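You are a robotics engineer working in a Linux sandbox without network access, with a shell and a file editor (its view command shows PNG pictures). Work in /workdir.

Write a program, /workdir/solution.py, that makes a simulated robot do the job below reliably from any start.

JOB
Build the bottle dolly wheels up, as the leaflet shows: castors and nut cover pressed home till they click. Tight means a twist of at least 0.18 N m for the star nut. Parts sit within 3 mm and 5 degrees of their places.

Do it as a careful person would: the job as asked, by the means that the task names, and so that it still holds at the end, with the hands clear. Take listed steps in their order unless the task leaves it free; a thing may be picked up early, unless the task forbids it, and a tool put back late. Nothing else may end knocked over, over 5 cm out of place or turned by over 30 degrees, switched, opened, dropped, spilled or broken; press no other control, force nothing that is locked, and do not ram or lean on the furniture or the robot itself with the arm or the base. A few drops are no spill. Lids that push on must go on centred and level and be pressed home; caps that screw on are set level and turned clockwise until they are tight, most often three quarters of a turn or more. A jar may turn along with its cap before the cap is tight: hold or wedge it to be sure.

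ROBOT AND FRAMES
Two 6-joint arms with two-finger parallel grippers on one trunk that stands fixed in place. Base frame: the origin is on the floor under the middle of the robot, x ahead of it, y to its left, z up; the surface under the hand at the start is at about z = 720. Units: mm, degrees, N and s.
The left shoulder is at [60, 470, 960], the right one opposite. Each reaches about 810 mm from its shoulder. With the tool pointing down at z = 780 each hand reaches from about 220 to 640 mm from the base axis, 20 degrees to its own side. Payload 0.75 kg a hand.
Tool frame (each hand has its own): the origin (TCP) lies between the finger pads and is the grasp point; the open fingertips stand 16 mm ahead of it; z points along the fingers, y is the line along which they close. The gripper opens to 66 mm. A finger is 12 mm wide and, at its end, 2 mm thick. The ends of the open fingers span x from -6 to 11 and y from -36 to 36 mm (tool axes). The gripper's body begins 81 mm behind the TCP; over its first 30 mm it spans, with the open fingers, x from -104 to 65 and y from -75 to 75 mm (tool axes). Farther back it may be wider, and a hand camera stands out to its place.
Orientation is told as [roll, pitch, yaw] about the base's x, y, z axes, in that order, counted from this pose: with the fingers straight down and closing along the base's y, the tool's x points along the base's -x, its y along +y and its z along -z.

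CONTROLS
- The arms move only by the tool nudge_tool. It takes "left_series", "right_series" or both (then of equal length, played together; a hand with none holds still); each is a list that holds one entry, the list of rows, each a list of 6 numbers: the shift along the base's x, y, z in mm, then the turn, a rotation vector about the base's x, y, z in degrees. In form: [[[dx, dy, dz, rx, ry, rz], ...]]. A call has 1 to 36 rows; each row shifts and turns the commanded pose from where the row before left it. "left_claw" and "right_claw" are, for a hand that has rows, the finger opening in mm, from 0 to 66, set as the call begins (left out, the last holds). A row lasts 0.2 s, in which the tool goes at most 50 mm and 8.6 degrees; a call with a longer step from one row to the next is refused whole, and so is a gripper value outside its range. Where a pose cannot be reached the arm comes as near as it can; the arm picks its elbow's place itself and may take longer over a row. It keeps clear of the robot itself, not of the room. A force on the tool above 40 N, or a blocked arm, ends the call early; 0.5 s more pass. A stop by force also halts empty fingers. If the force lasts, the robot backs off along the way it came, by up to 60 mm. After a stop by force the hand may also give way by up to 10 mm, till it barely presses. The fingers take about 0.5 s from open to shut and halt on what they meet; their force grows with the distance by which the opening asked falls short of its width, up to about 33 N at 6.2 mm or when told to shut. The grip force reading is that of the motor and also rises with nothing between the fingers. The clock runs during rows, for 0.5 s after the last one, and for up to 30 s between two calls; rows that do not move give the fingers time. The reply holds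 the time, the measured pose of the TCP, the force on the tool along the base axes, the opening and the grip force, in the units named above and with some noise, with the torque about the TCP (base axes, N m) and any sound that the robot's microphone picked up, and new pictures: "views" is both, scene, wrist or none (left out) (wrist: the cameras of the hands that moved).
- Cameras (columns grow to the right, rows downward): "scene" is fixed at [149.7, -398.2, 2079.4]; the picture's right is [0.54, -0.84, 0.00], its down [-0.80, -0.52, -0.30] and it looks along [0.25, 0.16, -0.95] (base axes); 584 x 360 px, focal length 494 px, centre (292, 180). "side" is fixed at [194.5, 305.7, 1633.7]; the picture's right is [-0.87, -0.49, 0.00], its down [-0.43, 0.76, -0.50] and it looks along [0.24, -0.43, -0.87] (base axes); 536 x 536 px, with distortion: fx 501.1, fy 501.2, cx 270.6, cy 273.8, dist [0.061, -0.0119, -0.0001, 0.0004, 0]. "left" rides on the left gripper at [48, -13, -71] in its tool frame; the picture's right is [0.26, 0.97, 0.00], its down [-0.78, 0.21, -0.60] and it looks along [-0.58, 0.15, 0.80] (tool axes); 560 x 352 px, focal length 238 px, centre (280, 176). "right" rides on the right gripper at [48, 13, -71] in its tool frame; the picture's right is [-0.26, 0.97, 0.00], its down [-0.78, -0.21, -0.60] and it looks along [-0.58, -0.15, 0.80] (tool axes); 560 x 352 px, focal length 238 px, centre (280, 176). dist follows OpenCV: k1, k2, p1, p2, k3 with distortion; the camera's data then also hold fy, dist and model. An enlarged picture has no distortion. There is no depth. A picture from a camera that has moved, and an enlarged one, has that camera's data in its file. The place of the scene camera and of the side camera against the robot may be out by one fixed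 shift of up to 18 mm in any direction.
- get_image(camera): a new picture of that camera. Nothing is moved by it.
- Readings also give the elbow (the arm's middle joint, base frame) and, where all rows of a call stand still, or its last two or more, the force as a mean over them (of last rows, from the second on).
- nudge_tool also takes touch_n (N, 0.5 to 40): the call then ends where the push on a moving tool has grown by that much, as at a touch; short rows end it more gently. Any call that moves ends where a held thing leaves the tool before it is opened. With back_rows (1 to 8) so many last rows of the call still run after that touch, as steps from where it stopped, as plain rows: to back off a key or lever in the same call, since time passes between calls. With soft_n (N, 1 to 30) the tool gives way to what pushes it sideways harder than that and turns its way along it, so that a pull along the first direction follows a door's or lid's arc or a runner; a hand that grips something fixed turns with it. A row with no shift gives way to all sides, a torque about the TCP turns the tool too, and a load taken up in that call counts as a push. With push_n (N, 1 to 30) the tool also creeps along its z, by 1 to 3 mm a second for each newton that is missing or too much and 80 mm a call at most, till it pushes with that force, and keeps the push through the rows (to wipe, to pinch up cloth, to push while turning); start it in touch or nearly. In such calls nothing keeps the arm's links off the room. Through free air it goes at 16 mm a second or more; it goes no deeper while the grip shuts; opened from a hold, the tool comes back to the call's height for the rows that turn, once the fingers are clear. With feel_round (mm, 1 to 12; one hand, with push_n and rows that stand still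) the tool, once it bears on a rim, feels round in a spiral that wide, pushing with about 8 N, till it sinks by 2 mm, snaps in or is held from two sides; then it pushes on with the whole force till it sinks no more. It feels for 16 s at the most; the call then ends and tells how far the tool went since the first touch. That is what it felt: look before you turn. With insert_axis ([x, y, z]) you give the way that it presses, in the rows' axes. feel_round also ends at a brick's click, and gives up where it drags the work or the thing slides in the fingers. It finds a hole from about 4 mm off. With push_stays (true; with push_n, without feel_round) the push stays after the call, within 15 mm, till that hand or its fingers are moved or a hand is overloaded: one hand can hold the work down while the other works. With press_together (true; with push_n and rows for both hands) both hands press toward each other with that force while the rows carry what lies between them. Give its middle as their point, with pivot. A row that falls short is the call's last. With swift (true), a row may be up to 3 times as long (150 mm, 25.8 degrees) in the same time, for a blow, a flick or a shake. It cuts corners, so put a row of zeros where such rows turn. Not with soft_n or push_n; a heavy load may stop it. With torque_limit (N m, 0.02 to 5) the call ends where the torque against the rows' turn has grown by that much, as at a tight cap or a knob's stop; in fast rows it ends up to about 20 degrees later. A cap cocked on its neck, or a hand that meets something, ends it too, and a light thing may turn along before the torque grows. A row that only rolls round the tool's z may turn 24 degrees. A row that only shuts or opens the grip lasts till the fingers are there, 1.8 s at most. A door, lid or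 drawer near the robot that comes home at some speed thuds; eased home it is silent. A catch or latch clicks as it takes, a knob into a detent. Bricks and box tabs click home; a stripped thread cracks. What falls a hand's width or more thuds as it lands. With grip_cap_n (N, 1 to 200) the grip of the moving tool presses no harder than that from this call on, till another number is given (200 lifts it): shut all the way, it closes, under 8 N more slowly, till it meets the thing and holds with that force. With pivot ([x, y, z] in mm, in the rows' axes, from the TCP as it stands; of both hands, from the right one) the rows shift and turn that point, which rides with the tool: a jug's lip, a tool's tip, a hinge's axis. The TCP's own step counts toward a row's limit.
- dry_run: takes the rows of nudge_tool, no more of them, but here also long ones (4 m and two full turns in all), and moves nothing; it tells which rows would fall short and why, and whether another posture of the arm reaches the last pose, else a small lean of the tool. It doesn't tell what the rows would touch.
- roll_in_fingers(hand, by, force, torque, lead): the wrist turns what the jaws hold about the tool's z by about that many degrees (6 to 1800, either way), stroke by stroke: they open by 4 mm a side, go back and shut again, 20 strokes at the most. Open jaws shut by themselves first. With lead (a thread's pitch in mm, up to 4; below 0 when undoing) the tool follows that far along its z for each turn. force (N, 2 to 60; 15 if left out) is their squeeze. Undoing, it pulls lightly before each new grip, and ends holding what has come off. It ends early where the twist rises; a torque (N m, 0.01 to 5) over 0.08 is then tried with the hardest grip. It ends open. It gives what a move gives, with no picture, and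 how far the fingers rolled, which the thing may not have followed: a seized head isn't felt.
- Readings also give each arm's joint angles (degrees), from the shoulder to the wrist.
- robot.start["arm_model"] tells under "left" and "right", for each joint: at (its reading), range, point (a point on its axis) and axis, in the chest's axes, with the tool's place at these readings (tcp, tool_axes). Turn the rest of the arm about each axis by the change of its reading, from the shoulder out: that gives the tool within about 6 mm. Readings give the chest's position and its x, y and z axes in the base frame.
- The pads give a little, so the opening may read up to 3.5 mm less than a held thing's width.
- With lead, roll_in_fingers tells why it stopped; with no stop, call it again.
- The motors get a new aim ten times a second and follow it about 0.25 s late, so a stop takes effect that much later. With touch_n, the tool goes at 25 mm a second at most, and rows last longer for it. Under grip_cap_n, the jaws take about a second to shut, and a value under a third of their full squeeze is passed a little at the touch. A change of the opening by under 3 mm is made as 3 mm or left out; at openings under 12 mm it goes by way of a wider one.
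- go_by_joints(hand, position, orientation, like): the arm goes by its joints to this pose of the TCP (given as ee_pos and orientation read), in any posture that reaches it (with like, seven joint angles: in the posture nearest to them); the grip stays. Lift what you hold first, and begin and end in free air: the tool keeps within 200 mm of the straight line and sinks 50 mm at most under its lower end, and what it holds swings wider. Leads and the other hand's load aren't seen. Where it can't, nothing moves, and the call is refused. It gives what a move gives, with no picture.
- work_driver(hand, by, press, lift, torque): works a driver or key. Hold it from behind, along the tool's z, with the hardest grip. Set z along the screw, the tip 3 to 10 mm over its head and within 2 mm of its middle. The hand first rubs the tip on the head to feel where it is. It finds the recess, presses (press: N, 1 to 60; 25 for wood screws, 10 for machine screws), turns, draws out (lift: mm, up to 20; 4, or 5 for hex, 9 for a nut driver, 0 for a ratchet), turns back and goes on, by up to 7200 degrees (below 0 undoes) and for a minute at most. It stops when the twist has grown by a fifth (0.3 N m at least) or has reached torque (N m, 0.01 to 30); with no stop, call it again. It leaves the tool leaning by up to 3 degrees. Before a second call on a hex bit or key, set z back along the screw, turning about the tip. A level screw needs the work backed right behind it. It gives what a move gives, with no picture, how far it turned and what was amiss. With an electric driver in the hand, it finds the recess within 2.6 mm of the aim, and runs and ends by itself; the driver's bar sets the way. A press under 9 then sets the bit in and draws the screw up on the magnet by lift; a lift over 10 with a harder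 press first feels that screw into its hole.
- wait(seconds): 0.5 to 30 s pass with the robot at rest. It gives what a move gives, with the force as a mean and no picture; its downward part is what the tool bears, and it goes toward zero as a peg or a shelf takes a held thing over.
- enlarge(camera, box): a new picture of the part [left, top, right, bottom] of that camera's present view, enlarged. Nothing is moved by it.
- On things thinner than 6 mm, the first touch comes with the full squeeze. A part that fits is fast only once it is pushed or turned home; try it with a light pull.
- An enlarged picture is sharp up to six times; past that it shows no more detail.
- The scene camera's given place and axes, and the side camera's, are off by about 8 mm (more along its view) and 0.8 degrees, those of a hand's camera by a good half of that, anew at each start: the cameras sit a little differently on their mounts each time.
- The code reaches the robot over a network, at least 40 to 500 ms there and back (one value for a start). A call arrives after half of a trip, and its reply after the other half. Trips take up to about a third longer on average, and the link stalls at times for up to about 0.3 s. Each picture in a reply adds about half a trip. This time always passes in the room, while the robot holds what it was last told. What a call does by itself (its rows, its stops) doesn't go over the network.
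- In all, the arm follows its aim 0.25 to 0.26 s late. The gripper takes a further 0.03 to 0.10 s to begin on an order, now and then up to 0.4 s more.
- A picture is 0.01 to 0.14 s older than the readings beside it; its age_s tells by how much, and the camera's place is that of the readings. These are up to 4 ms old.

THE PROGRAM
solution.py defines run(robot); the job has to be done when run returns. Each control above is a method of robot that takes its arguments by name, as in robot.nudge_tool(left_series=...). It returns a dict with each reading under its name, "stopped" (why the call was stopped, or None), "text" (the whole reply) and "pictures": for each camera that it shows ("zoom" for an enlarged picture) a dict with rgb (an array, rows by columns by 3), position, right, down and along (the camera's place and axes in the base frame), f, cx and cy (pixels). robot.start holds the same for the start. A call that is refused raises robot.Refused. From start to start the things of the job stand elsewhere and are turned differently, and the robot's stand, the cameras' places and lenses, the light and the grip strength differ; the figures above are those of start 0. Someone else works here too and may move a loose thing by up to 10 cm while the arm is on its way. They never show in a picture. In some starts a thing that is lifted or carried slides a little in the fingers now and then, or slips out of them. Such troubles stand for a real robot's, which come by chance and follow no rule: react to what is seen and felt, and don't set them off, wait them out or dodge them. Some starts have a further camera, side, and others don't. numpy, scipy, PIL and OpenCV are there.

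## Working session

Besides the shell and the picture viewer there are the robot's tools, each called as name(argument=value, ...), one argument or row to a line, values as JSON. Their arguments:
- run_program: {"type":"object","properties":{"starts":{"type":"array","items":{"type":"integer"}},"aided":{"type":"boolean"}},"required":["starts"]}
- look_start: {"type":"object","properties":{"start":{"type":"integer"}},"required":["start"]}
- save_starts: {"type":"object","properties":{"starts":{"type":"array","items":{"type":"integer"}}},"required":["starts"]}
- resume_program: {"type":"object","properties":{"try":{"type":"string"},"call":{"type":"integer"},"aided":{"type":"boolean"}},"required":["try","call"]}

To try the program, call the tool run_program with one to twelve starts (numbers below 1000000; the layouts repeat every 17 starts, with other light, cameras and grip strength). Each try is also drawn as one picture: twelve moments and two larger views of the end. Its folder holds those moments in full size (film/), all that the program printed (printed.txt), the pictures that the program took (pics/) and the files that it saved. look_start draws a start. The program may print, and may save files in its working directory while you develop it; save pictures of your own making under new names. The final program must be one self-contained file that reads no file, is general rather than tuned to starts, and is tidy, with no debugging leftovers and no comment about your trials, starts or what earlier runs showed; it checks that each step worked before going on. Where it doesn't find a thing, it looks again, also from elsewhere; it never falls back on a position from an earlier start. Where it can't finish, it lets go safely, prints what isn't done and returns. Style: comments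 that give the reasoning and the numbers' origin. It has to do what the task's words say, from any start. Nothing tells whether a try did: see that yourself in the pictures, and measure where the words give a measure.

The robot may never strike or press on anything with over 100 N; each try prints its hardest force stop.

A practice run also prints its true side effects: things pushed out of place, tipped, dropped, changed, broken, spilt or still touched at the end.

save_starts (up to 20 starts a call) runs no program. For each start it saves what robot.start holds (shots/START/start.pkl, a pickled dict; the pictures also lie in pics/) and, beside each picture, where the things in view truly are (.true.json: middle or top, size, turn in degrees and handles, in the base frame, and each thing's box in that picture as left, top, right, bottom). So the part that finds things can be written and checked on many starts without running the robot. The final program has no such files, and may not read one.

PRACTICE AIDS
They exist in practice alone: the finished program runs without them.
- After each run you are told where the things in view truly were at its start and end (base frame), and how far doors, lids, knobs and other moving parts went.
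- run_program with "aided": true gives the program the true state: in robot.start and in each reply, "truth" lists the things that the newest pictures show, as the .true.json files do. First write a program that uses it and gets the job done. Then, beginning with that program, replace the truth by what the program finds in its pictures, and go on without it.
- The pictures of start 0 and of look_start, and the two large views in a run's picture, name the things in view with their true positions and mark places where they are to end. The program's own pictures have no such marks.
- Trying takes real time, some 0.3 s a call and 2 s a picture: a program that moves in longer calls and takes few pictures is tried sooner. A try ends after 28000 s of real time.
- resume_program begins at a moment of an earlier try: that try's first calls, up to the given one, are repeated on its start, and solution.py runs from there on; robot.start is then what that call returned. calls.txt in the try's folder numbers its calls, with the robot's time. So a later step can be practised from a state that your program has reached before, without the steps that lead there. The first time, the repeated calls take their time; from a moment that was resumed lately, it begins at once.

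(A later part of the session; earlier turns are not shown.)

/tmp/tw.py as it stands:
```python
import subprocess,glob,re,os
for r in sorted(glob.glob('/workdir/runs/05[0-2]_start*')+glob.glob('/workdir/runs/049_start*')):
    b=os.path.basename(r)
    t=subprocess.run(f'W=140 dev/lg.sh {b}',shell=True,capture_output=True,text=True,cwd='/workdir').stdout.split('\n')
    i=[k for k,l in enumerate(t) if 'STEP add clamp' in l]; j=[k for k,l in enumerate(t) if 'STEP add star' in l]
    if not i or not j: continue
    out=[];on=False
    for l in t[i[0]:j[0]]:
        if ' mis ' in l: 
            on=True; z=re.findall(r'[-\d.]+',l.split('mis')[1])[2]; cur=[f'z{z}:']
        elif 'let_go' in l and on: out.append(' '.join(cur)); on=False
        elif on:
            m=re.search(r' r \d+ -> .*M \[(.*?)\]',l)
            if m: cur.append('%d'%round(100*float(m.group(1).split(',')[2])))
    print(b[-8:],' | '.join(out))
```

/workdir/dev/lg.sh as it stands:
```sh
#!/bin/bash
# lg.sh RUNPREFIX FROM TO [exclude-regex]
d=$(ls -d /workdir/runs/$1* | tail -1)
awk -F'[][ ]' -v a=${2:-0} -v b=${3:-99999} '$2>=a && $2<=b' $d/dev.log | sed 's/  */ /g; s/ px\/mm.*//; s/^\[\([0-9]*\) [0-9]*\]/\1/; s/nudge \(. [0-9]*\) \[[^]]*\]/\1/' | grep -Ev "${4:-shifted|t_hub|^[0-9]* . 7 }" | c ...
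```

run_program(
  starts=[136,138,140,141,142,143,145,146,147,148,149,152],
)

```text
start 136: the program ran to its end; ended at 1293 s after 860 calls; force stops 0; side effects: none; picture: runs/055_start136/film.png
truly, at the start (base frame, mm): dolly hub middle [528.0, -112.0, 745.0], turned -108.0 degrees; dolly arm middle [408.0, 231.0, 736.0], turned -97.0 degrees; dolly arm middle [464.0, 225.0, 736.0], turned -97.0 degrees; dolly arm middle [520.0, 218.0, 736.0], turned -97.0 degrees; dolly arm middle [575.0, 212.0, 736.0], turned -97.0 degrees; dolly arm middle [631.0, 205.0, 736.0], turned -97.0 degrees; clamp plate middle [430.0, -355.0, 731.0], turned -90.0 degrees; star nut middle [395.0, -455.0, 734.0], turned -90.0 degrees; nut cover middle [465.0, -455.0, 729.0], turned -90.0 degrees; castor middle [543.0, -333.0, 755.0], turned 0.0 degrees; castor middle [530.0, -545.0, 734.0], turned -107.0 degrees; castor middle [543.0, -457.0, 755.0], turned 0.0 degrees; castor middle [693.0, -314.0, 734.0], turned -131.0 degrees; castor middle [640.0, -463.0, 755.0], turned 155.0 degrees; first castor wheel middle [550.0, -333.0, 778.0], turned to -0.0 degrees (shut 0.0, open 360.0); third castor wheel middle [550.0, -457.0, 778.0], turned to 0.0 degrees (shut 0.0, open 360.0)
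truly, at the end (base frame, mm): dolly hub middle [459.0, -75.0, 745.0], turned -74.0 degrees; dolly arm middle [461.0, 13.0, 733.0], turned 89.0 degrees; dolly arm middle [544.0, -50.0, 733.0], turned 17.0 degrees; dolly arm middle [375.0, -46.0, 733.0], turned 161.0 degrees; dolly arm middle [508.0, -149.0, 733.0], turned -57.0 degrees; dolly arm middle [405.0, -146.0, 733.0], turned -127.0 degrees; clamp plate middle [459.0, -75.0, 754.0], turned 117.0 degrees; star nut middle [459.0, -75.0, 772.0], turned -140.0 degrees; nut cover middle [459.0, -75.0, 783.0], turned 84.0 degrees; castor middle [373.0, -187.0, 759.0], turned -126.0 degrees; castor middle [326.0, -29.0, 759.0], turned 159.0 degrees; castor middle [593.0, -35.0, 759.0], turned 19.0 degrees; castor middle [462.0, 65.0, 759.0], turned 88.0 degrees; castor middle [536.0, -193.0, 759.0], turned -59.0 degrees
truly, parts that move: first castor wheel turns from 0 (shut) to 360 (open) degrees: -0 at the start, -0.4 to 0.1 on the way, -0.4 at the end; third castor wheel turns from 0 (shut) to 360 (open) degrees: 0 at the start, -0.2 to 0 on the way, -0.2 at the end; second castor wheel turns from 0 (shut) to 360 (open) degrees: 0 at the start, -0.5 to 0 on the way, -0.5 at the end; fourth castor wheel turns from 0 (shut) to 360 (open) degrees: -18.9 at the start, -19.5 to -18.9 on the way, -19.5 at the end; right pink door pivot pin slides from 0 (shut) to 8 (open) mm: -0 at the start, -0 to -0 on the way, -0 at the end; fifth castor wheel turns from 0 (shut) to 360 (open) degrees: -0.1 at the start, -0.1 to -0.1 on the way, -0.1 at the end
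The dolly is built.

start 138: the program ran to its end; ended at 1150 s after 766 calls; force stops 0; side effects: none; picture: runs/055_start138/film.png
truly, at the start (base frame, mm): dolly hub middle [412.0, -33.0, 745.0], turned 179.0 degrees; dolly arm middle [266.0, 270.0, 736.0], turned -89.0 degrees; dolly arm middle [322.0, 271.0, 736.0], turned -89.0 degrees; dolly arm middle [378.0, 272.0, 736.0], turned -89.0 degrees; dolly arm middle [434.0, 273.0, 736.0], turned -89.0 degrees; dolly arm middle [490.0, 275.0, 736.0], turned -89.0 degrees; clamp plate middle [280.0, -305.0, 731.0], turned -90.0 degrees; star nut middle [227.0, -404.0, 734.0], turned 84.0 degrees; nut cover middle [315.0, -405.0, 729.0], turned -90.0 degrees; castor middle [388.0, -214.0, 734.0], turned -117.0 degrees; castor middle [393.0, -345.0, 755.0], turned 0.0 degrees; castor middle [495.0, -225.0, 737.0], turned -102.0 degrees; castor middle [463.0, -314.0, 755.0], turned 0.0 degrees; castor middle [463.0, -376.0, 755.0], turned 0.0 degrees; second castor wheel middle [400.0, -345.0, 778.0], turned to -0.0 degrees (shut 0.0, open 360.0); fourth castor wheel middle [470.0, -314.0, 778.0], turned to -0.0 degrees (shut 0.0, open 360.0)
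truly, at the end (base frame, mm): dolly hub middle [366.0, 3.0, 745.0], turned -40.0 degrees; dolly arm middle [320.0, 79.0, 733.0], turned 120.0 degrees; dolly arm middle [423.0, 71.0, 733.0], turned 50.0 degrees; dolly arm middle [448.0, -31.0, 733.0], turned -22.0 degrees; dolly arm middle [279.0, -17.0, 733.0], turned -167.0 degrees; dolly arm middle [360.0, -85.0, 733.0], turned -93.0 degrees; clamp plate middle [365.0, 3.0, 754.0], turned -117.0 degrees; star nut middle [366.0, 3.0, 772.0], turned -137.0 degrees; nut cover middle [366.0, 3.0, 783.0], turned -84.0 degrees; castor middle [294.0, 124.0, 759.0], turned 119.0 degrees; castor middle [229.0, -29.0, 759.0], turned -168.0 degrees; castor middle [457.0, 111.0, 759.0], turned 48.0 degrees; castor middle [357.0, -137.0, 759.0], turned -91.0 degrees; castor middle [496.0, -51.0, 759.0], turned -20.0 degrees; cabinet top panel middle [284.0, -865.0, 740.0], turned -94.0 degrees; loose right pink cabinet door middle [642.0, 677.0, 855.0], turned 132.0 degrees
truly, parts that move: second castor wheel turns from 0 (shut) to 360 (open) degrees: -0 at the start, -0 to -0 on the way, 0 at the end; fourth castor wheel turns from 0 (shut) to 360 (open) degrees: -0 at the start, -0 to -0 on the way, 0 at the end; third castor wheel turns from 0 (shut) to 360 (open) degrees: -2.9 at the start, -4.4 to -2.3 on the way, -4.4 at the end; first castor wheel turns from 0 (shut) to 360 (open) degrees: 0 at the start, -0.9 to 0 on the way, -0.9 at the end; fifth castor wheel turns from 0 (shut) to 360 (open) degrees: 0 at the start, 0 to 0.1 on the way, 0.1 at the end
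The dolly is built.

start 140: the program ran to its end; ended at 1124 s after 690 calls; force stops 0; side effects: none; picture: runs/055_start140/film.png
truly, at the start (base frame, mm): dolly hub middle [422.0, -16.0, 745.0], turned -73.0 degrees; dolly arm middle [308.0, 286.0, 736.0], turned -94.0 degrees; dolly arm middle [364.0, 282.0, 736.0], turned -94.0 degrees; dolly arm middle [420.0, 278.0, 736.0], turned -94.0 degrees; dolly arm middle [476.0, 275.0, 736.0], turned -94.0 degrees; dolly arm middle [532.0, 271.0, 736.0], turned -94.0 degrees; clamp plate middle [306.0, -299.0, 731.0], turned -126.0 degrees; star nut middle [293.0, -427.0, 734.0], turned -177.0 degrees; nut cover middle [349.0, -409.0, 729.0], turned -89.0 degrees; castor middle [538.0, -228.0, 742.0], turned 120.0 degrees; castor middle [426.0, -347.0, 755.0], turned 1.0 degrees; castor middle [528.0, -513.0, 735.0], turned -163.0 degrees; castor middle [525.0, -315.0, 753.0], turned -180.0 degrees; castor middle [563.0, -360.0, 736.0], turned -52.0 degrees; second castor wheel middle [433.0, -347.0, 778.0], turned to -0.0 degrees (shut 0.0, open 360.0); fourth castor wheel middle [513.0, -317.0, 773.0], turned to -0.0 degrees (shut 0.0, open 360.0)
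truly, at the end (base frame, mm): dolly hub middle [365.0, 0.0, 745.0], turned 163.0 degrees; dolly arm middle [335.0, 84.0, 733.0], turned 110.0 degrees; dolly arm middle [276.0, -1.0, 733.0], turned 180.0 degrees; dolly arm middle [435.0, 54.0, 733.0], turned 38.0 degrees; dolly arm middle [438.0, -50.0, 733.0], turned -34.0 degrees; dolly arm middle [338.0, -85.0, 733.0], turned -108.0 degrees; clamp plate middle [365.0, 0.0, 754.0], turned -58.0 degrees; star nut middle [365.0, 0.0, 772.0], turned -33.0 degrees; nut cover middle [365.0, 0.0, 783.0], turned -56.0 degrees; castor middle [224.0, 0.0, 759.0], turned -179.0 degrees; castor middle [322.0, -134.0, 759.0], turned -110.0 degrees; castor middle [318.0, 133.0, 759.0], turned 109.0 degrees; castor middle [481.0, -79.0, 759.0], turned -33.0 degrees; castor middle [476.0, 87.0, 759.0], turned 36.0 degrees; cabinet top panel middle [334.0, -865.0, 740.0], turned -94.0 degrees
truly, parts that move: second castor wheel turns from 0 (shut) to 360 (open) degrees: -0 at the start, -0 to -0 on the way, 0 at the end; fourth castor wheel turns from 0 (shut) to 360 (open) degrees: -0 at the start, -0 to -0 on the way, -0 at the end; third castor wheel turns from 0 (shut) to 360 (open) degrees: 2.9 at the start, 2.9 to 3.4 on the way, 3.4 at the end; first castor wheel turns from 0 (shut) to 360 (open) degrees: -6.5 at the start, -22.5 to -6.5 on the way, -21 at the end; fifth castor wheel turns from 0 (shut) to 360 (open) degrees: -28.4 at the start, -28.4 to -27.8 on the way, -27.8 at the end
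The dolly is built.

start 141: the program ran to its end; ended at 1318 s after 680 calls; force stops 0; side effects: none; picture: runs/055_start141/film.png
truly, at the start (base frame, mm): dolly hub middle [462.0, -37.0, 745.0], turned 20.0 degrees; dolly arm middle [341.0, 169.0, 736.0], turned -73.0 degrees; dolly arm middle [394.0, 185.0, 736.0], turned -73.0 degrees; dolly arm middle [448.0, 201.0, 736.0], turned -73.0 degrees; dolly arm middle [502.0, 217.0, 736.0], turned -73.0 degrees; dolly arm middle [555.0, 233.0, 736.0], turned -73.0 degrees; clamp plate middle [324.0, -252.0, 731.0], turned -98.0 degrees; star nut middle [258.0, -338.0, 734.0], turned 78.0 degrees; nut cover middle [345.0, -356.0, 729.0], turned -98.0 degrees; castor middle [439.0, -246.0, 755.0], turned -8.0 degrees; castor middle [584.0, -280.0, 734.0], turned -85.0 degrees; castor middle [421.0, -369.0, 755.0], turned -8.0 degrees; castor middle [504.0, -286.0, 755.0], turned -8.0 degrees; castor middle [523.0, -351.0, 755.0], turned 144.0 degrees; third castor wheel middle [428.0, -370.0, 778.0], turned to 0.0 degrees (shut 0.0, open 360.0); first castor wheel middle [446.0, -247.0, 778.0], turned to -0.0 degrees (shut 0.0, open 360.0)
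truly, at the end (base frame, mm): dolly hub middle [428.0, -46.0, 745.0], turned -166.0 degrees; dolly arm middle [359.0, 11.0, 733.0], turned 140.0 degrees; dolly arm middle [353.0, -93.0, 733.0], turned -148.0 degrees; dolly arm middle [516.0, -51.0, 733.0], turned -3.0 degrees; dolly arm middle [460.0, 37.0, 733.0], turned 70.0 degrees; dolly arm middle [449.0, -132.0, 733.0], turned -76.0 degrees; clamp plate middle [427.0, -46.0, 754.0], turned -45.0 degrees; star nut middle [428.0, -46.0, 772.0], turned -64.0 degrees; nut cover middle [428.0, -46.0, 783.0], turned -88.0 degrees; castor middle [319.0, 44.0, 759.0], turned 139.0 degrees; castor middle [478.0, 86.0, 759.0], turned 68.0 degrees; castor middle [568.0, -54.0, 759.0], turned -2.0 degrees; castor middle [462.0, -182.0, 759.0], turned -74.0 degrees; castor middle [308.0, -120.0, 759.0], turned -149.0 degrees; cabinet top panel middle [334.0, -865.0, 740.0], turned -94.0 degrees
truly, parts that move: third castor wheel turns from 0 (shut) to 360 (open) degrees: 0 at the start, 0 to 0.1 on the way, 0.1 at the end; first castor wheel turns from 0 (shut) to 360 (open) degrees: -0 at the start, -0 to 0.3 on the way, 0.3 at the end; fourth castor wheel turns from 0 (shut) to 360 (open) degrees: 0 at the start, -0.3 to 0 on the way, -0.3 at the end; fifth castor wheel turns from 0 (shut) to 360 (open) degrees: -0 at the start, -0.3 to -0 on the way, -0.3 at the end; second castor wheel turns from 0 (shut) to 360 (open) degrees: 5.6 at the start, 3.3 to 5.6 on the way, 3.3 at the end
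The dolly is built.

start 142: the program ran to its end; ended at 1299 s after 740 calls; force stops 0; side effects: none; picture: runs/055_start142/film.png
truly, at the start (base frame, mm): dolly hub middle [393.0, -65.0, 745.0], turned 80.0 degrees; dolly arm middle [250.0, 179.0, 736.0], turned -76.0 degrees; dolly arm middle [304.0, 193.0, 736.0], turned -76.0 degrees; dolly arm middle [359.0, 207.0, 736.0], turned -76.0 degrees; dolly arm middle [413.0, 220.0, 736.0], turned -76.0 degrees; dolly arm middle [467.0, 234.0, 736.0], turned -76.0 degrees; clamp plate middle [277.0, -301.0, 731.0], turned -48.0 degrees; star nut middle [238.0, -412.0, 734.0], turned -90.0 degrees; nut cover middle [308.0, -412.0, 729.0], turned -90.0 degrees; castor middle [385.0, -290.0, 755.0], turned 0.0 degrees; castor middle [385.0, -352.0, 755.0], turned 0.0 degrees; castor middle [519.0, -270.0, 741.0], turned 50.0 degrees; castor middle [521.0, -376.0, 738.0], turned -36.0 degrees; castor middle [455.0, -383.0, 755.0], turned 0.0 degrees; second castor wheel middle [393.0, -352.0, 778.0], turned to -0.0 degrees (shut 0.0, open 360.0); fifth castor wheel middle [463.0, -383.0, 778.0], turned to -0.0 degrees (shut 0.0, open 360.0)
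truly, at the end (base frame, mm): dolly hub middle [369.0, -73.0, 745.0], turned -89.0 degrees; dolly arm middle [394.0, 12.0, 733.0], turned 74.0 degrees; dolly arm middle [297.0, -23.0, 733.0], turned 145.0 degrees; dolly arm middle [299.0, -127.0, 733.0], turned -142.0 degrees; dolly arm middle [458.0, -70.0, 733.0], turned 2.0 degrees; dolly arm middle [400.0, -156.0, 733.0], turned -69.0 degrees; clamp plate middle [370.0, -73.0, 754.0], turned -32.0 degrees; star nut middle [369.0, -73.0, 772.0], turned 81.0 degrees; nut cover middle [369.0, -73.0, 783.0], turned -61.0 degrees; castor middle [510.0, -68.0, 759.0], turned 2.0 degrees; castor middle [258.0, -159.0, 759.0], turned -143.0 degrees; castor middle [408.0, 62.0, 759.0], turned 72.0 degrees; castor middle [254.0, 7.0, 759.0], turned 146.0 degrees; castor middle [418.0, -205.0, 759.0], turned -68.0 degrees; cabinet top panel middle [284.0, -865.0, 740.0], turned -94.0 degrees; loose right pink cabinet door middle [642.0, 677.0, 855.0], turned 132.0 degrees
truly, parts that move: second castor wheel turns from 0 (shut) to 360 (open) degrees: -0 at the start, -0 to -0 on the way, -0 at the end; fifth castor wheel turns from 0 (shut) to 360 (open) degrees: -0 at the start, -0 to -0 on the way, -0 at the end; first castor wheel turns from 0 (shut) to 360 (open) degrees: 0 at the start, -0.5 to 0 on the way, -0.5 at the end; third castor wheel turns from 0 (shut) to 360 (open) degrees: -18.3 at the start, -18.3 to -4 on the way, -4 at the end; fourth castor wheel turns from 0 (shut) to 360 (open) degrees: -36.9 at the start, -36.9 to -35.7 on the way, -35.7 at the end
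The dolly is built.

start 143: the program ran to its end; ended at 1278 s after 889 calls; force stops 0; side effects: none; picture: runs/055_start143/film.png
truly, at the start (base frame, mm): dolly hub middle [511.0, -76.0, 745.0], turned -126.0 degrees; dolly arm middle [368.0, 194.0, 736.0], turned -80.0 degrees; dolly arm middle [423.0, 204.0, 736.0], turned -80.0 degrees; dolly arm middle [479.0, 213.0, 736.0], turned -80.0 degrees; dolly arm middle [534.0, 222.0, 736.0], turned -80.0 degrees; dolly arm middle [589.0, 231.0, 736.0], turned -80.0 degrees; clamp plate middle [367.0, -290.0, 731.0], turned -87.0 degrees; star nut middle [336.0, -392.0, 734.0], turned -87.0 degrees; nut cover middle [406.0, -389.0, 729.0], turned -87.0 degrees; castor middle [478.0, -263.0, 755.0], turned 3.0 degrees; castor middle [481.0, -325.0, 755.0], turned 3.0 degrees; castor middle [491.0, -511.0, 734.0], turned 79.0 degrees; castor middle [550.0, -291.0, 755.0], turned 3.0 degrees; castor middle [552.0, -353.0, 755.0], turned 3.0 degrees; second castor wheel middle [489.0, -325.0, 778.0], turned to -0.0 degrees (shut 0.0, open 360.0); first castor wheel middle [486.0, -263.0, 778.0], turned to 0.0 degrees (shut 0.0, open 360.0)
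truly, at the end (base frame, mm): dolly hub middle [410.0, -62.0, 745.0], turned 47.0 degrees; dolly arm middle [345.0, -3.0, 733.0], turned 138.0 degrees; dolly arm middle [499.0, -72.0, 733.0], turned -6.0 degrees; dolly arm middle [427.0, -149.0, 733.0], turned -80.0 degrees; dolly arm middle [447.0, 19.0, 733.0], turned 66.0 degrees; dolly arm middle [333.0, -105.0, 733.0], turned -152.0 degrees; clamp plate middle [411.0, -62.0, 754.0], turned 15.0 degrees; star nut middle [410.0, -62.0, 772.0], turned 133.0 degrees; nut cover middle [410.0, -62.0, 783.0], turned -40.0 degrees; castor middle [287.0, -129.0, 759.0], turned -154.0 degrees; castor middle [550.0, -77.0, 759.0], turned -5.0 degrees; castor middle [468.0, 66.0, 759.0], turned 65.0 degrees; castor middle [436.0, -201.0, 759.0], turned -80.0 degrees; castor middle [306.0, 32.0, 759.0], turned 137.0 degrees; cabinet top panel middle [384.0, -865.0, 740.0], turned -94.0 degrees
truly, parts that move: second castor wheel turns from 0 (shut) to 360 (open) degrees: -0 at the start, -0.3 to -0 on the way, -0.3 at the end; first castor wheel turns from 0 (shut) to 360 (open) degrees: 0 at the start, -0.6 to 0 on the way, -0.6 at the end; third castor wheel turns from 0 (shut) to 360 (open) degrees: 0 at the start, 0 to 0.6 on the way, 0.6 at the end; fourth castor wheel turns from 0 (shut) to 360 (open) degrees: 0 at the start, -0.4 to 0 on the way, -0.4 at the end; fifth castor wheel turns from 0 (shut) to 360 (open) degrees: 0 at the start, -0.5 to 0 on the way, -0.5 at the end
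The dolly is built.

start 145: the program ran to its end; ended at 1149 s after 767 calls; force stops 0; side effects: none; picture: runs/055_start145/film.png
truly, at the start (base frame, mm): dolly hub middle [562.0, -89.0, 745.0], turned -49.0 degrees; dolly arm middle [428.0, 228.0, 736.0], turned -84.0 degrees; dolly arm middle [484.0, 234.0, 736.0], turned -84.0 degrees; dolly arm middle [540.0, 239.0, 736.0], turned -84.0 degrees; dolly arm middle [595.0, 245.0, 736.0], turned -84.0 degrees; dolly arm middle [651.0, 250.0, 736.0], turned -84.0 degrees; clamp plate middle [430.0, -319.0, 731.0], turned -95.0 degrees; star nut middle [383.0, -429.0, 734.0], turned -16.0 degrees; nut cover middle [457.0, -437.0, 729.0], turned 34.0 degrees; castor middle [544.0, -307.0, 755.0], turned -5.0 degrees; castor middle [539.0, -369.0, 755.0], turned -5.0 degrees; castor middle [534.0, -430.0, 755.0], turned -5.0 degrees; castor middle [660.0, -312.0, 747.0], turned 178.0 degrees; castor middle [606.0, -406.0, 755.0], turned -5.0 degrees; first castor wheel middle [552.0, -308.0, 778.0], turned to -0.0 degrees (shut 0.0, open 360.0); second castor wheel middle [546.0, -369.0, 778.0], turned to 0.0 degrees (shut 0.0, open 360.0)
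truly, at the end (base frame, mm): dolly hub middle [447.0, -59.0, 745.0], turned -165.0 degrees; dolly arm middle [478.0, 24.0, 733.0], turned 70.0 degrees; dolly arm middle [469.0, -145.0, 733.0], turned -76.0 degrees; dolly arm middle [536.0, -63.0, 733.0], turned -2.0 degrees; dolly arm middle [378.0, -4.0, 733.0], turned 141.0 degrees; dolly arm middle [374.0, -108.0, 733.0], turned -146.0 degrees; clamp plate middle [447.0, -59.0, 754.0], turned -16.0 degrees; star nut middle [447.0, -59.0, 772.0], turned 162.0 degrees; nut cover middle [447.0, -59.0, 783.0], turned -8.0 degrees; castor middle [331.0, -137.0, 759.0], turned -147.0 degrees; castor middle [482.0, -195.0, 759.0], turned -74.0 degrees; castor middle [588.0, -65.0, 759.0], turned 0.0 degrees; castor middle [496.0, 73.0, 759.0], turned 68.0 degrees; castor middle [338.0, 29.0, 759.0], turned 140.0 degrees; cabinet top panel middle [434.0, -865.0, 740.0], turned -94.0 degrees
truly, parts that move: first castor wheel turns from 0 (shut) to 360 (open) degrees: -0 at the start, -0 to -0 on the way, 0 at the end; second castor wheel turns from 0 (shut) to 360 (open) degrees: 0 at the start, 0 to 0 on the way, 0 at the end; third castor wheel turns from 0 (shut) to 360 (open) degrees: 0 at the start, 0 to 0.1 on the way, 0.1 at the end; fourth castor wheel turns from 0 (shut) to 360 (open) degrees: -7 at the start, -8.1 to -7 on the way, -8 at the end; fifth castor wheel turns from 0 (shut) to 360 (open) degrees: 0.1 at the start, 0.1 to 0.1 on the way, 0.1 at the end
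The dolly is built.

start 146: the program ran to its end; ended at 1512 s after 915 calls; force stops 0; side effects: none; picture: runs/055_start146/film.png
truly, at the start (base frame, mm): dolly hub middle [444.0, -104.0, 745.0], turned 32.0 degrees; dolly arm middle [381.0, 135.0, 736.0], turned -81.0 degrees; dolly arm middle [436.0, 143.0, 736.0], turned -81.0 degrees; dolly arm middle [492.0, 152.0, 736.0], turned -81.0 degrees; dolly arm middle [547.0, 160.0, 736.0], turned -81.0 degrees; dolly arm middle [602.0, 169.0, 736.0], turned -81.0 degrees; clamp plate middle [380.0, -405.0, 731.0], turned -90.0 degrees; star nut middle [345.0, -505.0, 734.0], turned -90.0 degrees; nut cover middle [413.0, -492.0, 729.0], turned 71.0 degrees; castor middle [493.0, -383.0, 755.0], turned 0.0 degrees; castor middle [424.0, -309.0, 734.0], turned -113.0 degrees; castor middle [489.0, -586.0, 734.0], turned 52.0 degrees; castor middle [654.0, -367.0, 734.0], turned 13.0 degrees; castor middle [563.0, -476.0, 755.0], turned 0.0 degrees; second castor wheel middle [401.0, -307.0, 734.0], turned to 0.0 degrees (shut 0.0, open 360.0); first castor wheel middle [500.0, -383.0, 778.0], turned to 0.0 degrees (shut 0.0, open 360.0)
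truly, at the end (base frame, mm): dolly hub middle [454.0, -110.0, 745.0], turned -140.0 degrees; dolly arm middle [447.0, -22.0, 733.0], turned 95.0 degrees; dolly arm middle [512.0, -178.0, 733.0], turned -49.0 degrees; dolly arm middle [536.0, -76.0, 733.0], turned 23.0 degrees; dolly arm middle [368.0, -89.0, 733.0], turned 166.0 degrees; dolly arm middle [408.0, -186.0, 733.0], turned -121.0 degrees; clamp plate middle [454.0, -110.0, 754.0], turned 63.0 degrees; star nut middle [454.0, -110.0, 772.0], turned -131.0 degrees; nut cover middle [454.0, -110.0, 783.0], turned -139.0 degrees; castor middle [546.0, -217.0, 759.0], turned -49.0 degrees; castor middle [443.0, 30.0, 759.0], turned 92.0 degrees; castor middle [381.0, -231.0, 759.0], turned -121.0 degrees; castor middle [318.0, -76.0, 759.0], turned 164.0 degrees; castor middle [583.0, -56.0, 759.0], turned 26.0 degrees
truly, parts that move: second castor wheel turns from 0 (shut) to 360 (open) degrees: 0 at the start, 0 to 0.9 on the way, 0.9 at the end; first castor wheel turns from 0 (shut) to 360 (open) degrees: 0 at the start, 0 to 0.1 on the way, 0.1 at the end; third castor wheel turns from 0 (shut) to 360 (open) degrees: 0 at the start, -0.5 to 0 on the way, -0.4 at the end; right pink door pivot pin slides from 0 (shut) to 8 (open) mm: -0 at the start, -0 to -0 on the way, -0 at the end; fifth castor wheel turns from 0 (shut) to 360 (open) degrees: 0 at the start, 0 to 0 on the way, 0 at the end; fourth castor wheel turns from 0 (shut) to 360 (open) degrees: -30 at the start, -32.3 to -30 on the way, -32.2 at the end
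The dolly is built.

start 147: the program ran to its end; ended at 1398 s after 837 calls; force stops 0; side effects: none; picture: runs/055_start147/film.png
truly, at the start (base frame, mm): dolly hub middle [529.0, 5.0, 745.0], turned -128.0 degrees; dolly arm middle [400.0, 242.0, 736.0], turned -91.0 degrees; dolly arm middle [456.0, 241.0, 736.0], turned -91.0 degrees; dolly arm middle [512.0, 240.0, 736.0], turned -91.0 degrees; dolly arm middle [568.0, 239.0, 736.0], turned -91.0 degrees; dolly arm middle [624.0, 239.0, 736.0], turned -91.0 degrees; clamp plate middle [397.0, -300.0, 731.0], turned -90.0 degrees; star nut middle [363.0, -401.0, 734.0], turned -90.0 degrees; nut cover middle [433.0, -400.0, 729.0], turned -90.0 degrees; castor middle [509.0, -277.0, 755.0], turned 0.0 degrees; castor middle [510.0, -339.0, 755.0], turned 0.0 degrees; castor middle [510.0, -401.0, 755.0], turned 0.0 degrees; castor middle [580.0, -308.0, 755.0], turned 0.0 degrees; castor middle [638.0, -365.0, 739.0], turned 18.0 degrees; first castor wheel middle [517.0, -277.0, 778.0], turned to 0.0 degrees (shut 0.0, open 360.0); second castor wheel middle [517.0, -339.0, 778.0], turned to 0.0 degrees (shut 0.0, open 360.0)
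truly, at the end (base frame, mm): dolly hub middle [425.0, -49.0, 745.0], turned -176.0 degrees; dolly arm middle [343.0, -83.0, 733.0], turned -157.0 degrees; dolly arm middle [511.0, -70.0, 733.0], turned -14.0 degrees; dolly arm middle [471.0, 27.0, 733.0], turned 59.0 degrees; dolly arm middle [367.0, 18.0, 733.0], turned 131.0 degrees; dolly arm middle [430.0, -137.0, 733.0], turned -87.0 degrees; clamp plate middle [425.0, -49.0, 754.0], turned 80.0 degrees; star nut middle [425.0, -49.0, 772.0], turned -164.0 degrees; nut cover middle [425.0, -49.0, 783.0], turned 59.0 degrees; castor middle [433.0, -189.0, 759.0], turned -87.0 degrees; castor middle [295.0, -103.0, 759.0], turned -158.0 degrees; castor middle [498.0, 71.0, 759.0], turned 60.0 degrees; castor middle [561.0, -83.0, 759.0], turned -13.0 degrees; castor middle [332.0, 57.0, 759.0], turned 134.0 degrees; cabinet top panel middle [434.0, -865.0, 740.0], turned -94.0 degrees
truly, parts that move: first castor wheel turns from 0 (shut) to 360 (open) degrees: 0 at the start, -0.8 to 0 on the way, -0.8 at the end; second castor wheel turns from 0 (shut) to 360 (open) degrees: 0 at the start, 0 to 0 on the way, -0 at the end; third castor wheel turns from 0 (shut) to 360 (open) degrees: -0 at the start, -0 to -0 on the way, -0 at the end; fourth castor wheel turns from 0 (shut) to 360 (open) degrees: 0 at the start, -0.1 to 0 on the way, -0.1 at the end; fifth castor wheel turns from 0 (shut) to 360 (open) degrees: 12.7 at the start, 9.9 to 17.5 on the way, 17.5 at the end
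The dolly is built.

start 148: the program ran to its end; ended at 2006 s after 1036 calls; force stops 2, the hardest at 42 N; side effects: none; picture: runs/055_start148/film.png
truly, at the start (base frame, mm): dolly hub middle [290.0, -71.0, 745.0], turned -131.0 degrees; dolly arm middle [229.0, 232.0, 736.0], turned -106.0 degrees; dolly arm middle [282.0, 217.0, 736.0], turned -106.0 degrees; dolly arm middle [336.0, 201.0, 736.0], turned -106.0 degrees; dolly arm middle [390.0, 185.0, 736.0], turned -106.0 degrees; dolly arm middle [444.0, 170.0, 736.0], turned -106.0 degrees; clamp plate middle [234.0, -345.0, 731.0], turned -3.0 degrees; star nut middle [195.0, -455.0, 734.0], turned -90.0 degrees; nut cover middle [271.0, -430.0, 729.0], turned -60.0 degrees; castor middle [343.0, -333.0, 755.0], turned 0.0 degrees; castor middle [477.0, -456.0, 737.0], turned 157.0 degrees; castor middle [343.0, -457.0, 755.0], turned 0.0 degrees; castor middle [451.0, -307.0, 745.0], turned -50.0 degrees; castor middle [413.0, -426.0, 755.0], turned 0.0 degrees; fifth castor wheel middle [420.0, -426.0, 778.0], turned to -0.0 degrees (shut 0.0, open 360.0); first castor wheel middle [350.0, -333.0, 778.0], turned to -0.0 degrees (shut 0.0, open 360.0)
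truly, at the end (base frame, mm): dolly hub middle [368.0, -85.0, 745.0], turned 116.0 degrees; dolly arm middle [307.0, -20.0, 733.0], turned 133.0 degrees; dolly arm middle [410.0, -7.0, 733.0], turned 62.0 degrees; dolly arm middle [455.0, -101.0, 733.0], turned -10.0 degrees; dolly arm middle [379.0, -173.0, 733.0], turned -83.0 degrees; dolly arm middle [288.0, -124.0, 733.0], turned -153.0 degrees; clamp plate middle [368.0, -85.0, 754.0], turned 70.0 degrees; star nut middle [368.0, -85.0, 772.0], turned 141.0 degrees; nut cover middle [368.0, -85.0, 783.0], turned 10.0 degrees; castor middle [385.0, -224.0, 759.0], turned -82.0 degrees; castor middle [272.0, 18.0, 759.0], turned 132.0 degrees; castor middle [242.0, -148.0, 759.0], turned -155.0 degrees; castor middle [435.0, 39.0, 759.0], turned 60.0 degrees; castor middle [506.0, -110.0, 759.0], turned -9.0 degrees; loose right pink cabinet door middle [592.0, 627.0, 855.0], turned 132.0 degrees; castor tray middle [307.0, -403.0, 732.0], turned -91.0 degrees
truly, parts that move: fifth castor wheel turns from 0 (shut) to 360 (open) degrees: -0 at the start, -0.6 to -0 on the way, -0.6 at the end; first castor wheel turns from 0 (shut) to 360 (open) degrees: -0 at the start, -0 to 0.7 on the way, 0.7 at the end; third castor wheel turns from 0 (shut) to 360 (open) degrees: -0 at the start, -0.1 to -0 on the way, -0.1 at the end; fourth castor wheel turns from 0 (shut) to 360 (open) degrees: -5.3 at the start, -95.2 to 9.5 on the way, -84.8 at the end; second castor wheel turns from 0 (shut) to 360 (open) degrees: -11.8 at the start, -12.5 to -11.8 on the way, -12.5 at the end
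The dolly is built.

start 149: the program ran to its end; ended at 1127 s after 694 calls; force stops 0; side effects: none; picture: runs/055_start149/film.png
truly, at the start (base frame, mm): dolly hub middle [432.0, -49.0, 745.0], turned 16.0 degrees; dolly arm middle [334.0, 228.0, 736.0], turned -82.0 degrees; dolly arm middle [389.0, 236.0, 736.0], turned -82.0 degrees; dolly arm middle [445.0, 245.0, 736.0], turned -82.0 degrees; dolly arm middle [500.0, 253.0, 736.0], turned -82.0 degrees; dolly arm middle [555.0, 261.0, 736.0], turned -82.0 degrees; clamp plate middle [327.0, -296.0, 731.0], turned -96.0 degrees; star nut middle [281.0, -391.0, 734.0], turned -96.0 degrees; nut cover middle [376.0, -421.0, 729.0], turned -105.0 degrees; castor middle [441.0, -286.0, 755.0], turned -6.0 degrees; castor middle [541.0, -206.0, 734.0], turned -155.0 degrees; castor middle [428.0, -409.0, 755.0], turned -6.0 degrees; castor middle [579.0, -327.0, 734.0], turned 33.0 degrees; castor middle [625.0, -407.0, 735.0], turned 80.0 degrees; third castor wheel middle [435.0, -410.0, 778.0], turned to -0.0 degrees (shut 0.0, open 360.0); first castor wheel middle [448.0, -287.0, 778.0], turned to -0.0 degrees (shut 0.0, open 360.0)
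truly, at the end (base frame, mm): dolly hub middle [372.0, -40.0, 745.0], turned -115.0 degrees; dolly arm middle [285.0, -55.0, 733.0], turned -170.0 degrees; dolly arm middle [330.0, 38.0, 733.0], turned 118.0 degrees; dolly arm middle [360.0, -128.0, 733.0], turned -97.0 degrees; dolly arm middle [453.0, -77.0, 733.0], turned -24.0 degrees; dolly arm middle [432.0, 26.0, 733.0], turned 48.0 degrees; clamp plate middle [372.0, -40.0, 754.0], turned 13.0 degrees; star nut middle [372.0, -40.0, 772.0], turned 125.0 degrees; nut cover middle [372.0, -40.0, 783.0], turned 29.0 degrees; castor middle [500.0, -98.0, 759.0], turned -22.0 degrees; castor middle [467.0, 64.0, 759.0], turned 47.0 degrees; castor middle [353.0, -179.0, 759.0], turned -98.0 degrees; castor middle [233.0, -64.0, 759.0], turned -169.0 degrees; castor middle [305.0, 84.0, 759.0], turned 117.0 degrees; cabinet top panel middle [334.0, -865.0, 740.0], turned -94.0 degrees
truly, parts that move: third castor wheel turns from 0 (shut) to 360 (open) degrees: -0 at the start, -0 to 0.6 on the way, 0.6 at the end; first castor wheel turns from 0 (shut) to 360 (open) degrees: -0 at the start, -0 to -0 on the way, -0 at the end; second castor wheel turns from 0 (shut) to 360 (open) degrees: 0 at the start, -18.5 to 0 on the way, -18.5 at the end; fourth castor wheel turns from 0 (shut) to 360 (open) degrees: -6.7 at the start, -7.3 to -6.7 on the way, -7.3 at the end; fifth castor wheel turns from 0 (shut) to 360 (open) degrees: 41.4 at the start, 39.4 to 41.5 on the way, 39.4 at the end
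The dolly is built.

start 152: the program ran to its end; ended at 1402 s after 831 calls; force stops 0; side effects: none; picture: runs/055_start152/film.png
truly, at the start (base frame, mm): dolly hub middle [559.0, -48.0, 745.0], turned 155.0 degrees; dolly arm middle [388.0, 227.0, 736.0], turned -91.0 degrees; dolly arm middle [444.0, 226.0, 736.0], turned -91.0 degrees; dolly arm middle [500.0, 225.0, 736.0], turned -91.0 degrees; dolly arm middle [556.0, 223.0, 736.0], turned -91.0 degrees; dolly arm middle [612.0, 222.0, 736.0], turned -91.0 degrees; clamp plate middle [453.0, -313.0, 731.0], turned 94.0 degrees; star nut middle [395.0, -423.0, 734.0], turned -90.0 degrees; nut cover middle [495.0, -416.0, 729.0], turned 82.0 degrees; castor middle [368.0, -361.0, 739.0], turned -20.0 degrees; castor middle [542.0, -362.0, 755.0], turned 0.0 degrees; castor middle [542.0, -424.0, 755.0], turned 0.0 degrees; castor middle [674.0, -306.0, 740.0], turned -59.0 degrees; castor middle [612.0, -393.0, 755.0], turned 0.0 degrees; first castor wheel middle [367.0, -384.0, 739.0], turned to 1.3 degrees (shut 0.0, open 360.0); second castor wheel middle [549.0, -362.0, 778.0], turned to -0.0 degrees (shut 0.0, open 360.0)
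truly, at the end (base frame, mm): dolly hub middle [446.0, -57.0, 745.0], turned 64.0 degrees; dolly arm middle [458.0, 31.0, 733.0], turned 83.0 degrees; dolly arm middle [487.0, -136.0, 733.0], turned -63.0 degrees; dolly arm middle [534.0, -41.0, 733.0], turned 10.0 degrees; dolly arm middle [366.0, -19.0, 733.0], turned 155.0 degrees; dolly arm middle [385.0, -122.0, 733.0], turned -133.0 degrees; clamp plate middle [446.0, -57.0, 754.0], turned -104.0 degrees; star nut middle [446.0, -57.0, 772.0], turned 92.0 degrees; nut cover middle [446.0, -57.0, 783.0], turned -142.0 degrees; castor middle [319.0, 3.0, 759.0], turned 154.0 degrees; castor middle [511.0, -182.0, 759.0], turned -64.0 degrees; castor middle [585.0, -32.0, 759.0], turned 12.0 degrees; castor middle [464.0, 82.0, 759.0], turned 82.0 degrees; castor middle [350.0, -160.0, 759.0], turned -134.0 degrees; cabinet top panel middle [434.0, -865.0, 740.0], turned -94.0 degrees
truly, parts that move: first castor wheel turns from 0 (shut) to 360 (open) degrees: 1.3 at the start, 1.1 to 2.3 on the way, 1.2 at the end; second castor wheel turns from 0 (shut) to 360 (open) degrees: -0 at the start, -0 to -0 on the way, 0 at the end; fourth castor wheel turns from 0 (shut) to 360 (open) degrees: -14.8 at the start, -25.2 to -13.7 on the way, -25.2 at the end; third castor wheel turns from 0 (shut) to 360 (open) degrees: -0 at the start, -0 to -0 on the way, 0 at the end; fifth castor wheel turns from 0 (shut) to 360 (open) degrees: -0 at the start, -0 to -0 on the way, 0 at the end
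The dolly is built.
```

```bash
cd /workdir; for r in runs/055_start*; do echo == $r; grep -E 'SETBACK|CRASH|TEXT stopped|heard: [^s]' $r/dev.log | cut -c1-170; done; sed -i "s/05\[0-2\]_start\*/055_start*/; s/049_start/xxx/" /tmp/tw.py; python3 /tmp/tw.py | sed 's/z[0-9.]*:[^|]*| //;s/z[0-9.]*:[^|]*| //;s/z[0-9.]*:[^|]*| //'
```

```text
== runs/055_start136
[312 452] SETBACK the left hand finds no grip on the arm
== runs/055_start138
[238 336] SETBACK the left hand finds no grip on the arm
== runs/055_start140
== runs/055_start141
[133 252] SETBACK lost track of the arm
[152 281] SETBACK the left hand finds no grip on the arm
== runs/055_start142
[260 440] SETBACK the left hand finds no grip on the arm
== runs/055_start143
== runs/055_start145
[265 383] SETBACK the left hand finds no grip on the arm
== runs/055_start146
[286 453] SETBACK the left hand finds no grip on the arm
[360 566] SETBACK the left hand finds no grip on the arm
== runs/055_start147
[258 428] SETBACK the left hand finds no grip on the arm
[735 1226] SETBACK the right hand finds no grip on the castor
== runs/055_start148
[206 360] SETBACK lost track of the dolly
[219 389] SETBACK lost track of the dolly
[233 421] SETBACK lost track of the dolly
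[249 457] SETBACK lost track of the dolly
[262 485] SETBACK lost track of the dolly
[276 516] SETBACK lost track of the dolly
[290 546] SETBACK lost track of the dolly
[307 584] SETBACK lost track of the dolly
[321 614] SETBACK lost track of the dolly
[372 712] SETBACK lost track of the dolly
[384 739] SETBACK lost track of the dolly
[398 770] SETBACK lost track of the dolly
[412 800] SETBACK lost track of the dolly
[425 829] SETBACK lost track of the dolly
[458 892] SETBACK the left hand finds no grip on the arm
[497 964] SETBACK lost track of the dolly
[513 998] SETBACK lost track of the dolly
[527 1029] SETBACK lost track of the dolly
[540 1058] SETBACK lost track of the dolly
[961 1840] SETBACK the right hand finds no grip on the castor
[975 1868] TEXT stopped in row 6 (right hand): the force on the tool passed its limit at 42 N (the readings are from after the stop); the commanded pose is now the measur
[975 1868] SETBACK the right hand was stopped: stopped in row 6 (right hand): the force on the tool passed its limit at 42 N (the readings are from after the stop); the c
[978 1874] TEXT stopped in row 7 (right hand): the force on the tool passed its limit at 40 N (the readings are from after the stop); the commanded pose is now the measur
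[978 1874] SETBACK the right hand was stopped: stopped in row 7 (right hand): the force on the tool passed its limit at 40 N (the readings are from after the stop); the c
[984 1889] SETBACK the castor has come off its support
== runs/055_start149
[530 816] SETBACK the castor was not where it had been
== runs/055_start152
[326 532] SETBACK the left hand finds no grip on the arm
start136 z2.8: 12 13 8 13 10 11 12 14 7 12 14 16 14 8 12 11 16 | z0.76: 13 11 11 12 11 10 7 17 44 63
start138 z2.76: 11 7 10 9 8 9 10 7 8 8 7 9 9 12 8 14 10 | z0.53: 9 8 9 6 11 12 13 17 54
start140 z3.22: 12 7 12 10 10 9 10 11 10 12 13 12 9 12 | z1.15: 11 14 12 14 10 10 12 22 58
start141 z2.26: 10 11 9 6 8 6 6 9 7 6 7 6 8 4 9 11 6 5 7 6 7 9 8 | z0.73: 5 8 11 8 5 8 8 22 43 50
start142 z3.5: 10 10 9 10 8 10 12 12 10 5 13 | z1.56: 10 11 12 8 9 7 10 30 50
start143 z3.14: 9 9 8 4 5 5 4 8 5 8 8 13 11 9 | z0.9: 12 4 5 12 5 7 9 21 48
start145 z2.99: 9 13 10 6 10 9 10 6 6 5 3 14 10 10 6 13 7 | z1.06: 6 4 9 11 7 4 7 17 51
start146 z3.48: 8 7 8 11 8 9 9 12 12 10 13 | z1.34: 8 14 6 11 14 12 13 23 54
start147 z3.34: 12 11 12 12 9 12 10 10 17 11 15 | z1.09: 10 9 8 12 15 13 11 15 42 55
start148 z4.62: 11 8 8 0 3 8 10 9 | z1.54: 11 7 9 8 9 9 6 21 46
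start149 z4.32: 7 11 8 7 7 9 11 9 | z1.54: 7 7 13 9 13 9 12 17 51
start152 z3.37: 10 11 6 4 10 8 7 12 14 12 10 | z0.86: 8 7 11 14 8 11 14 19 40 53
```

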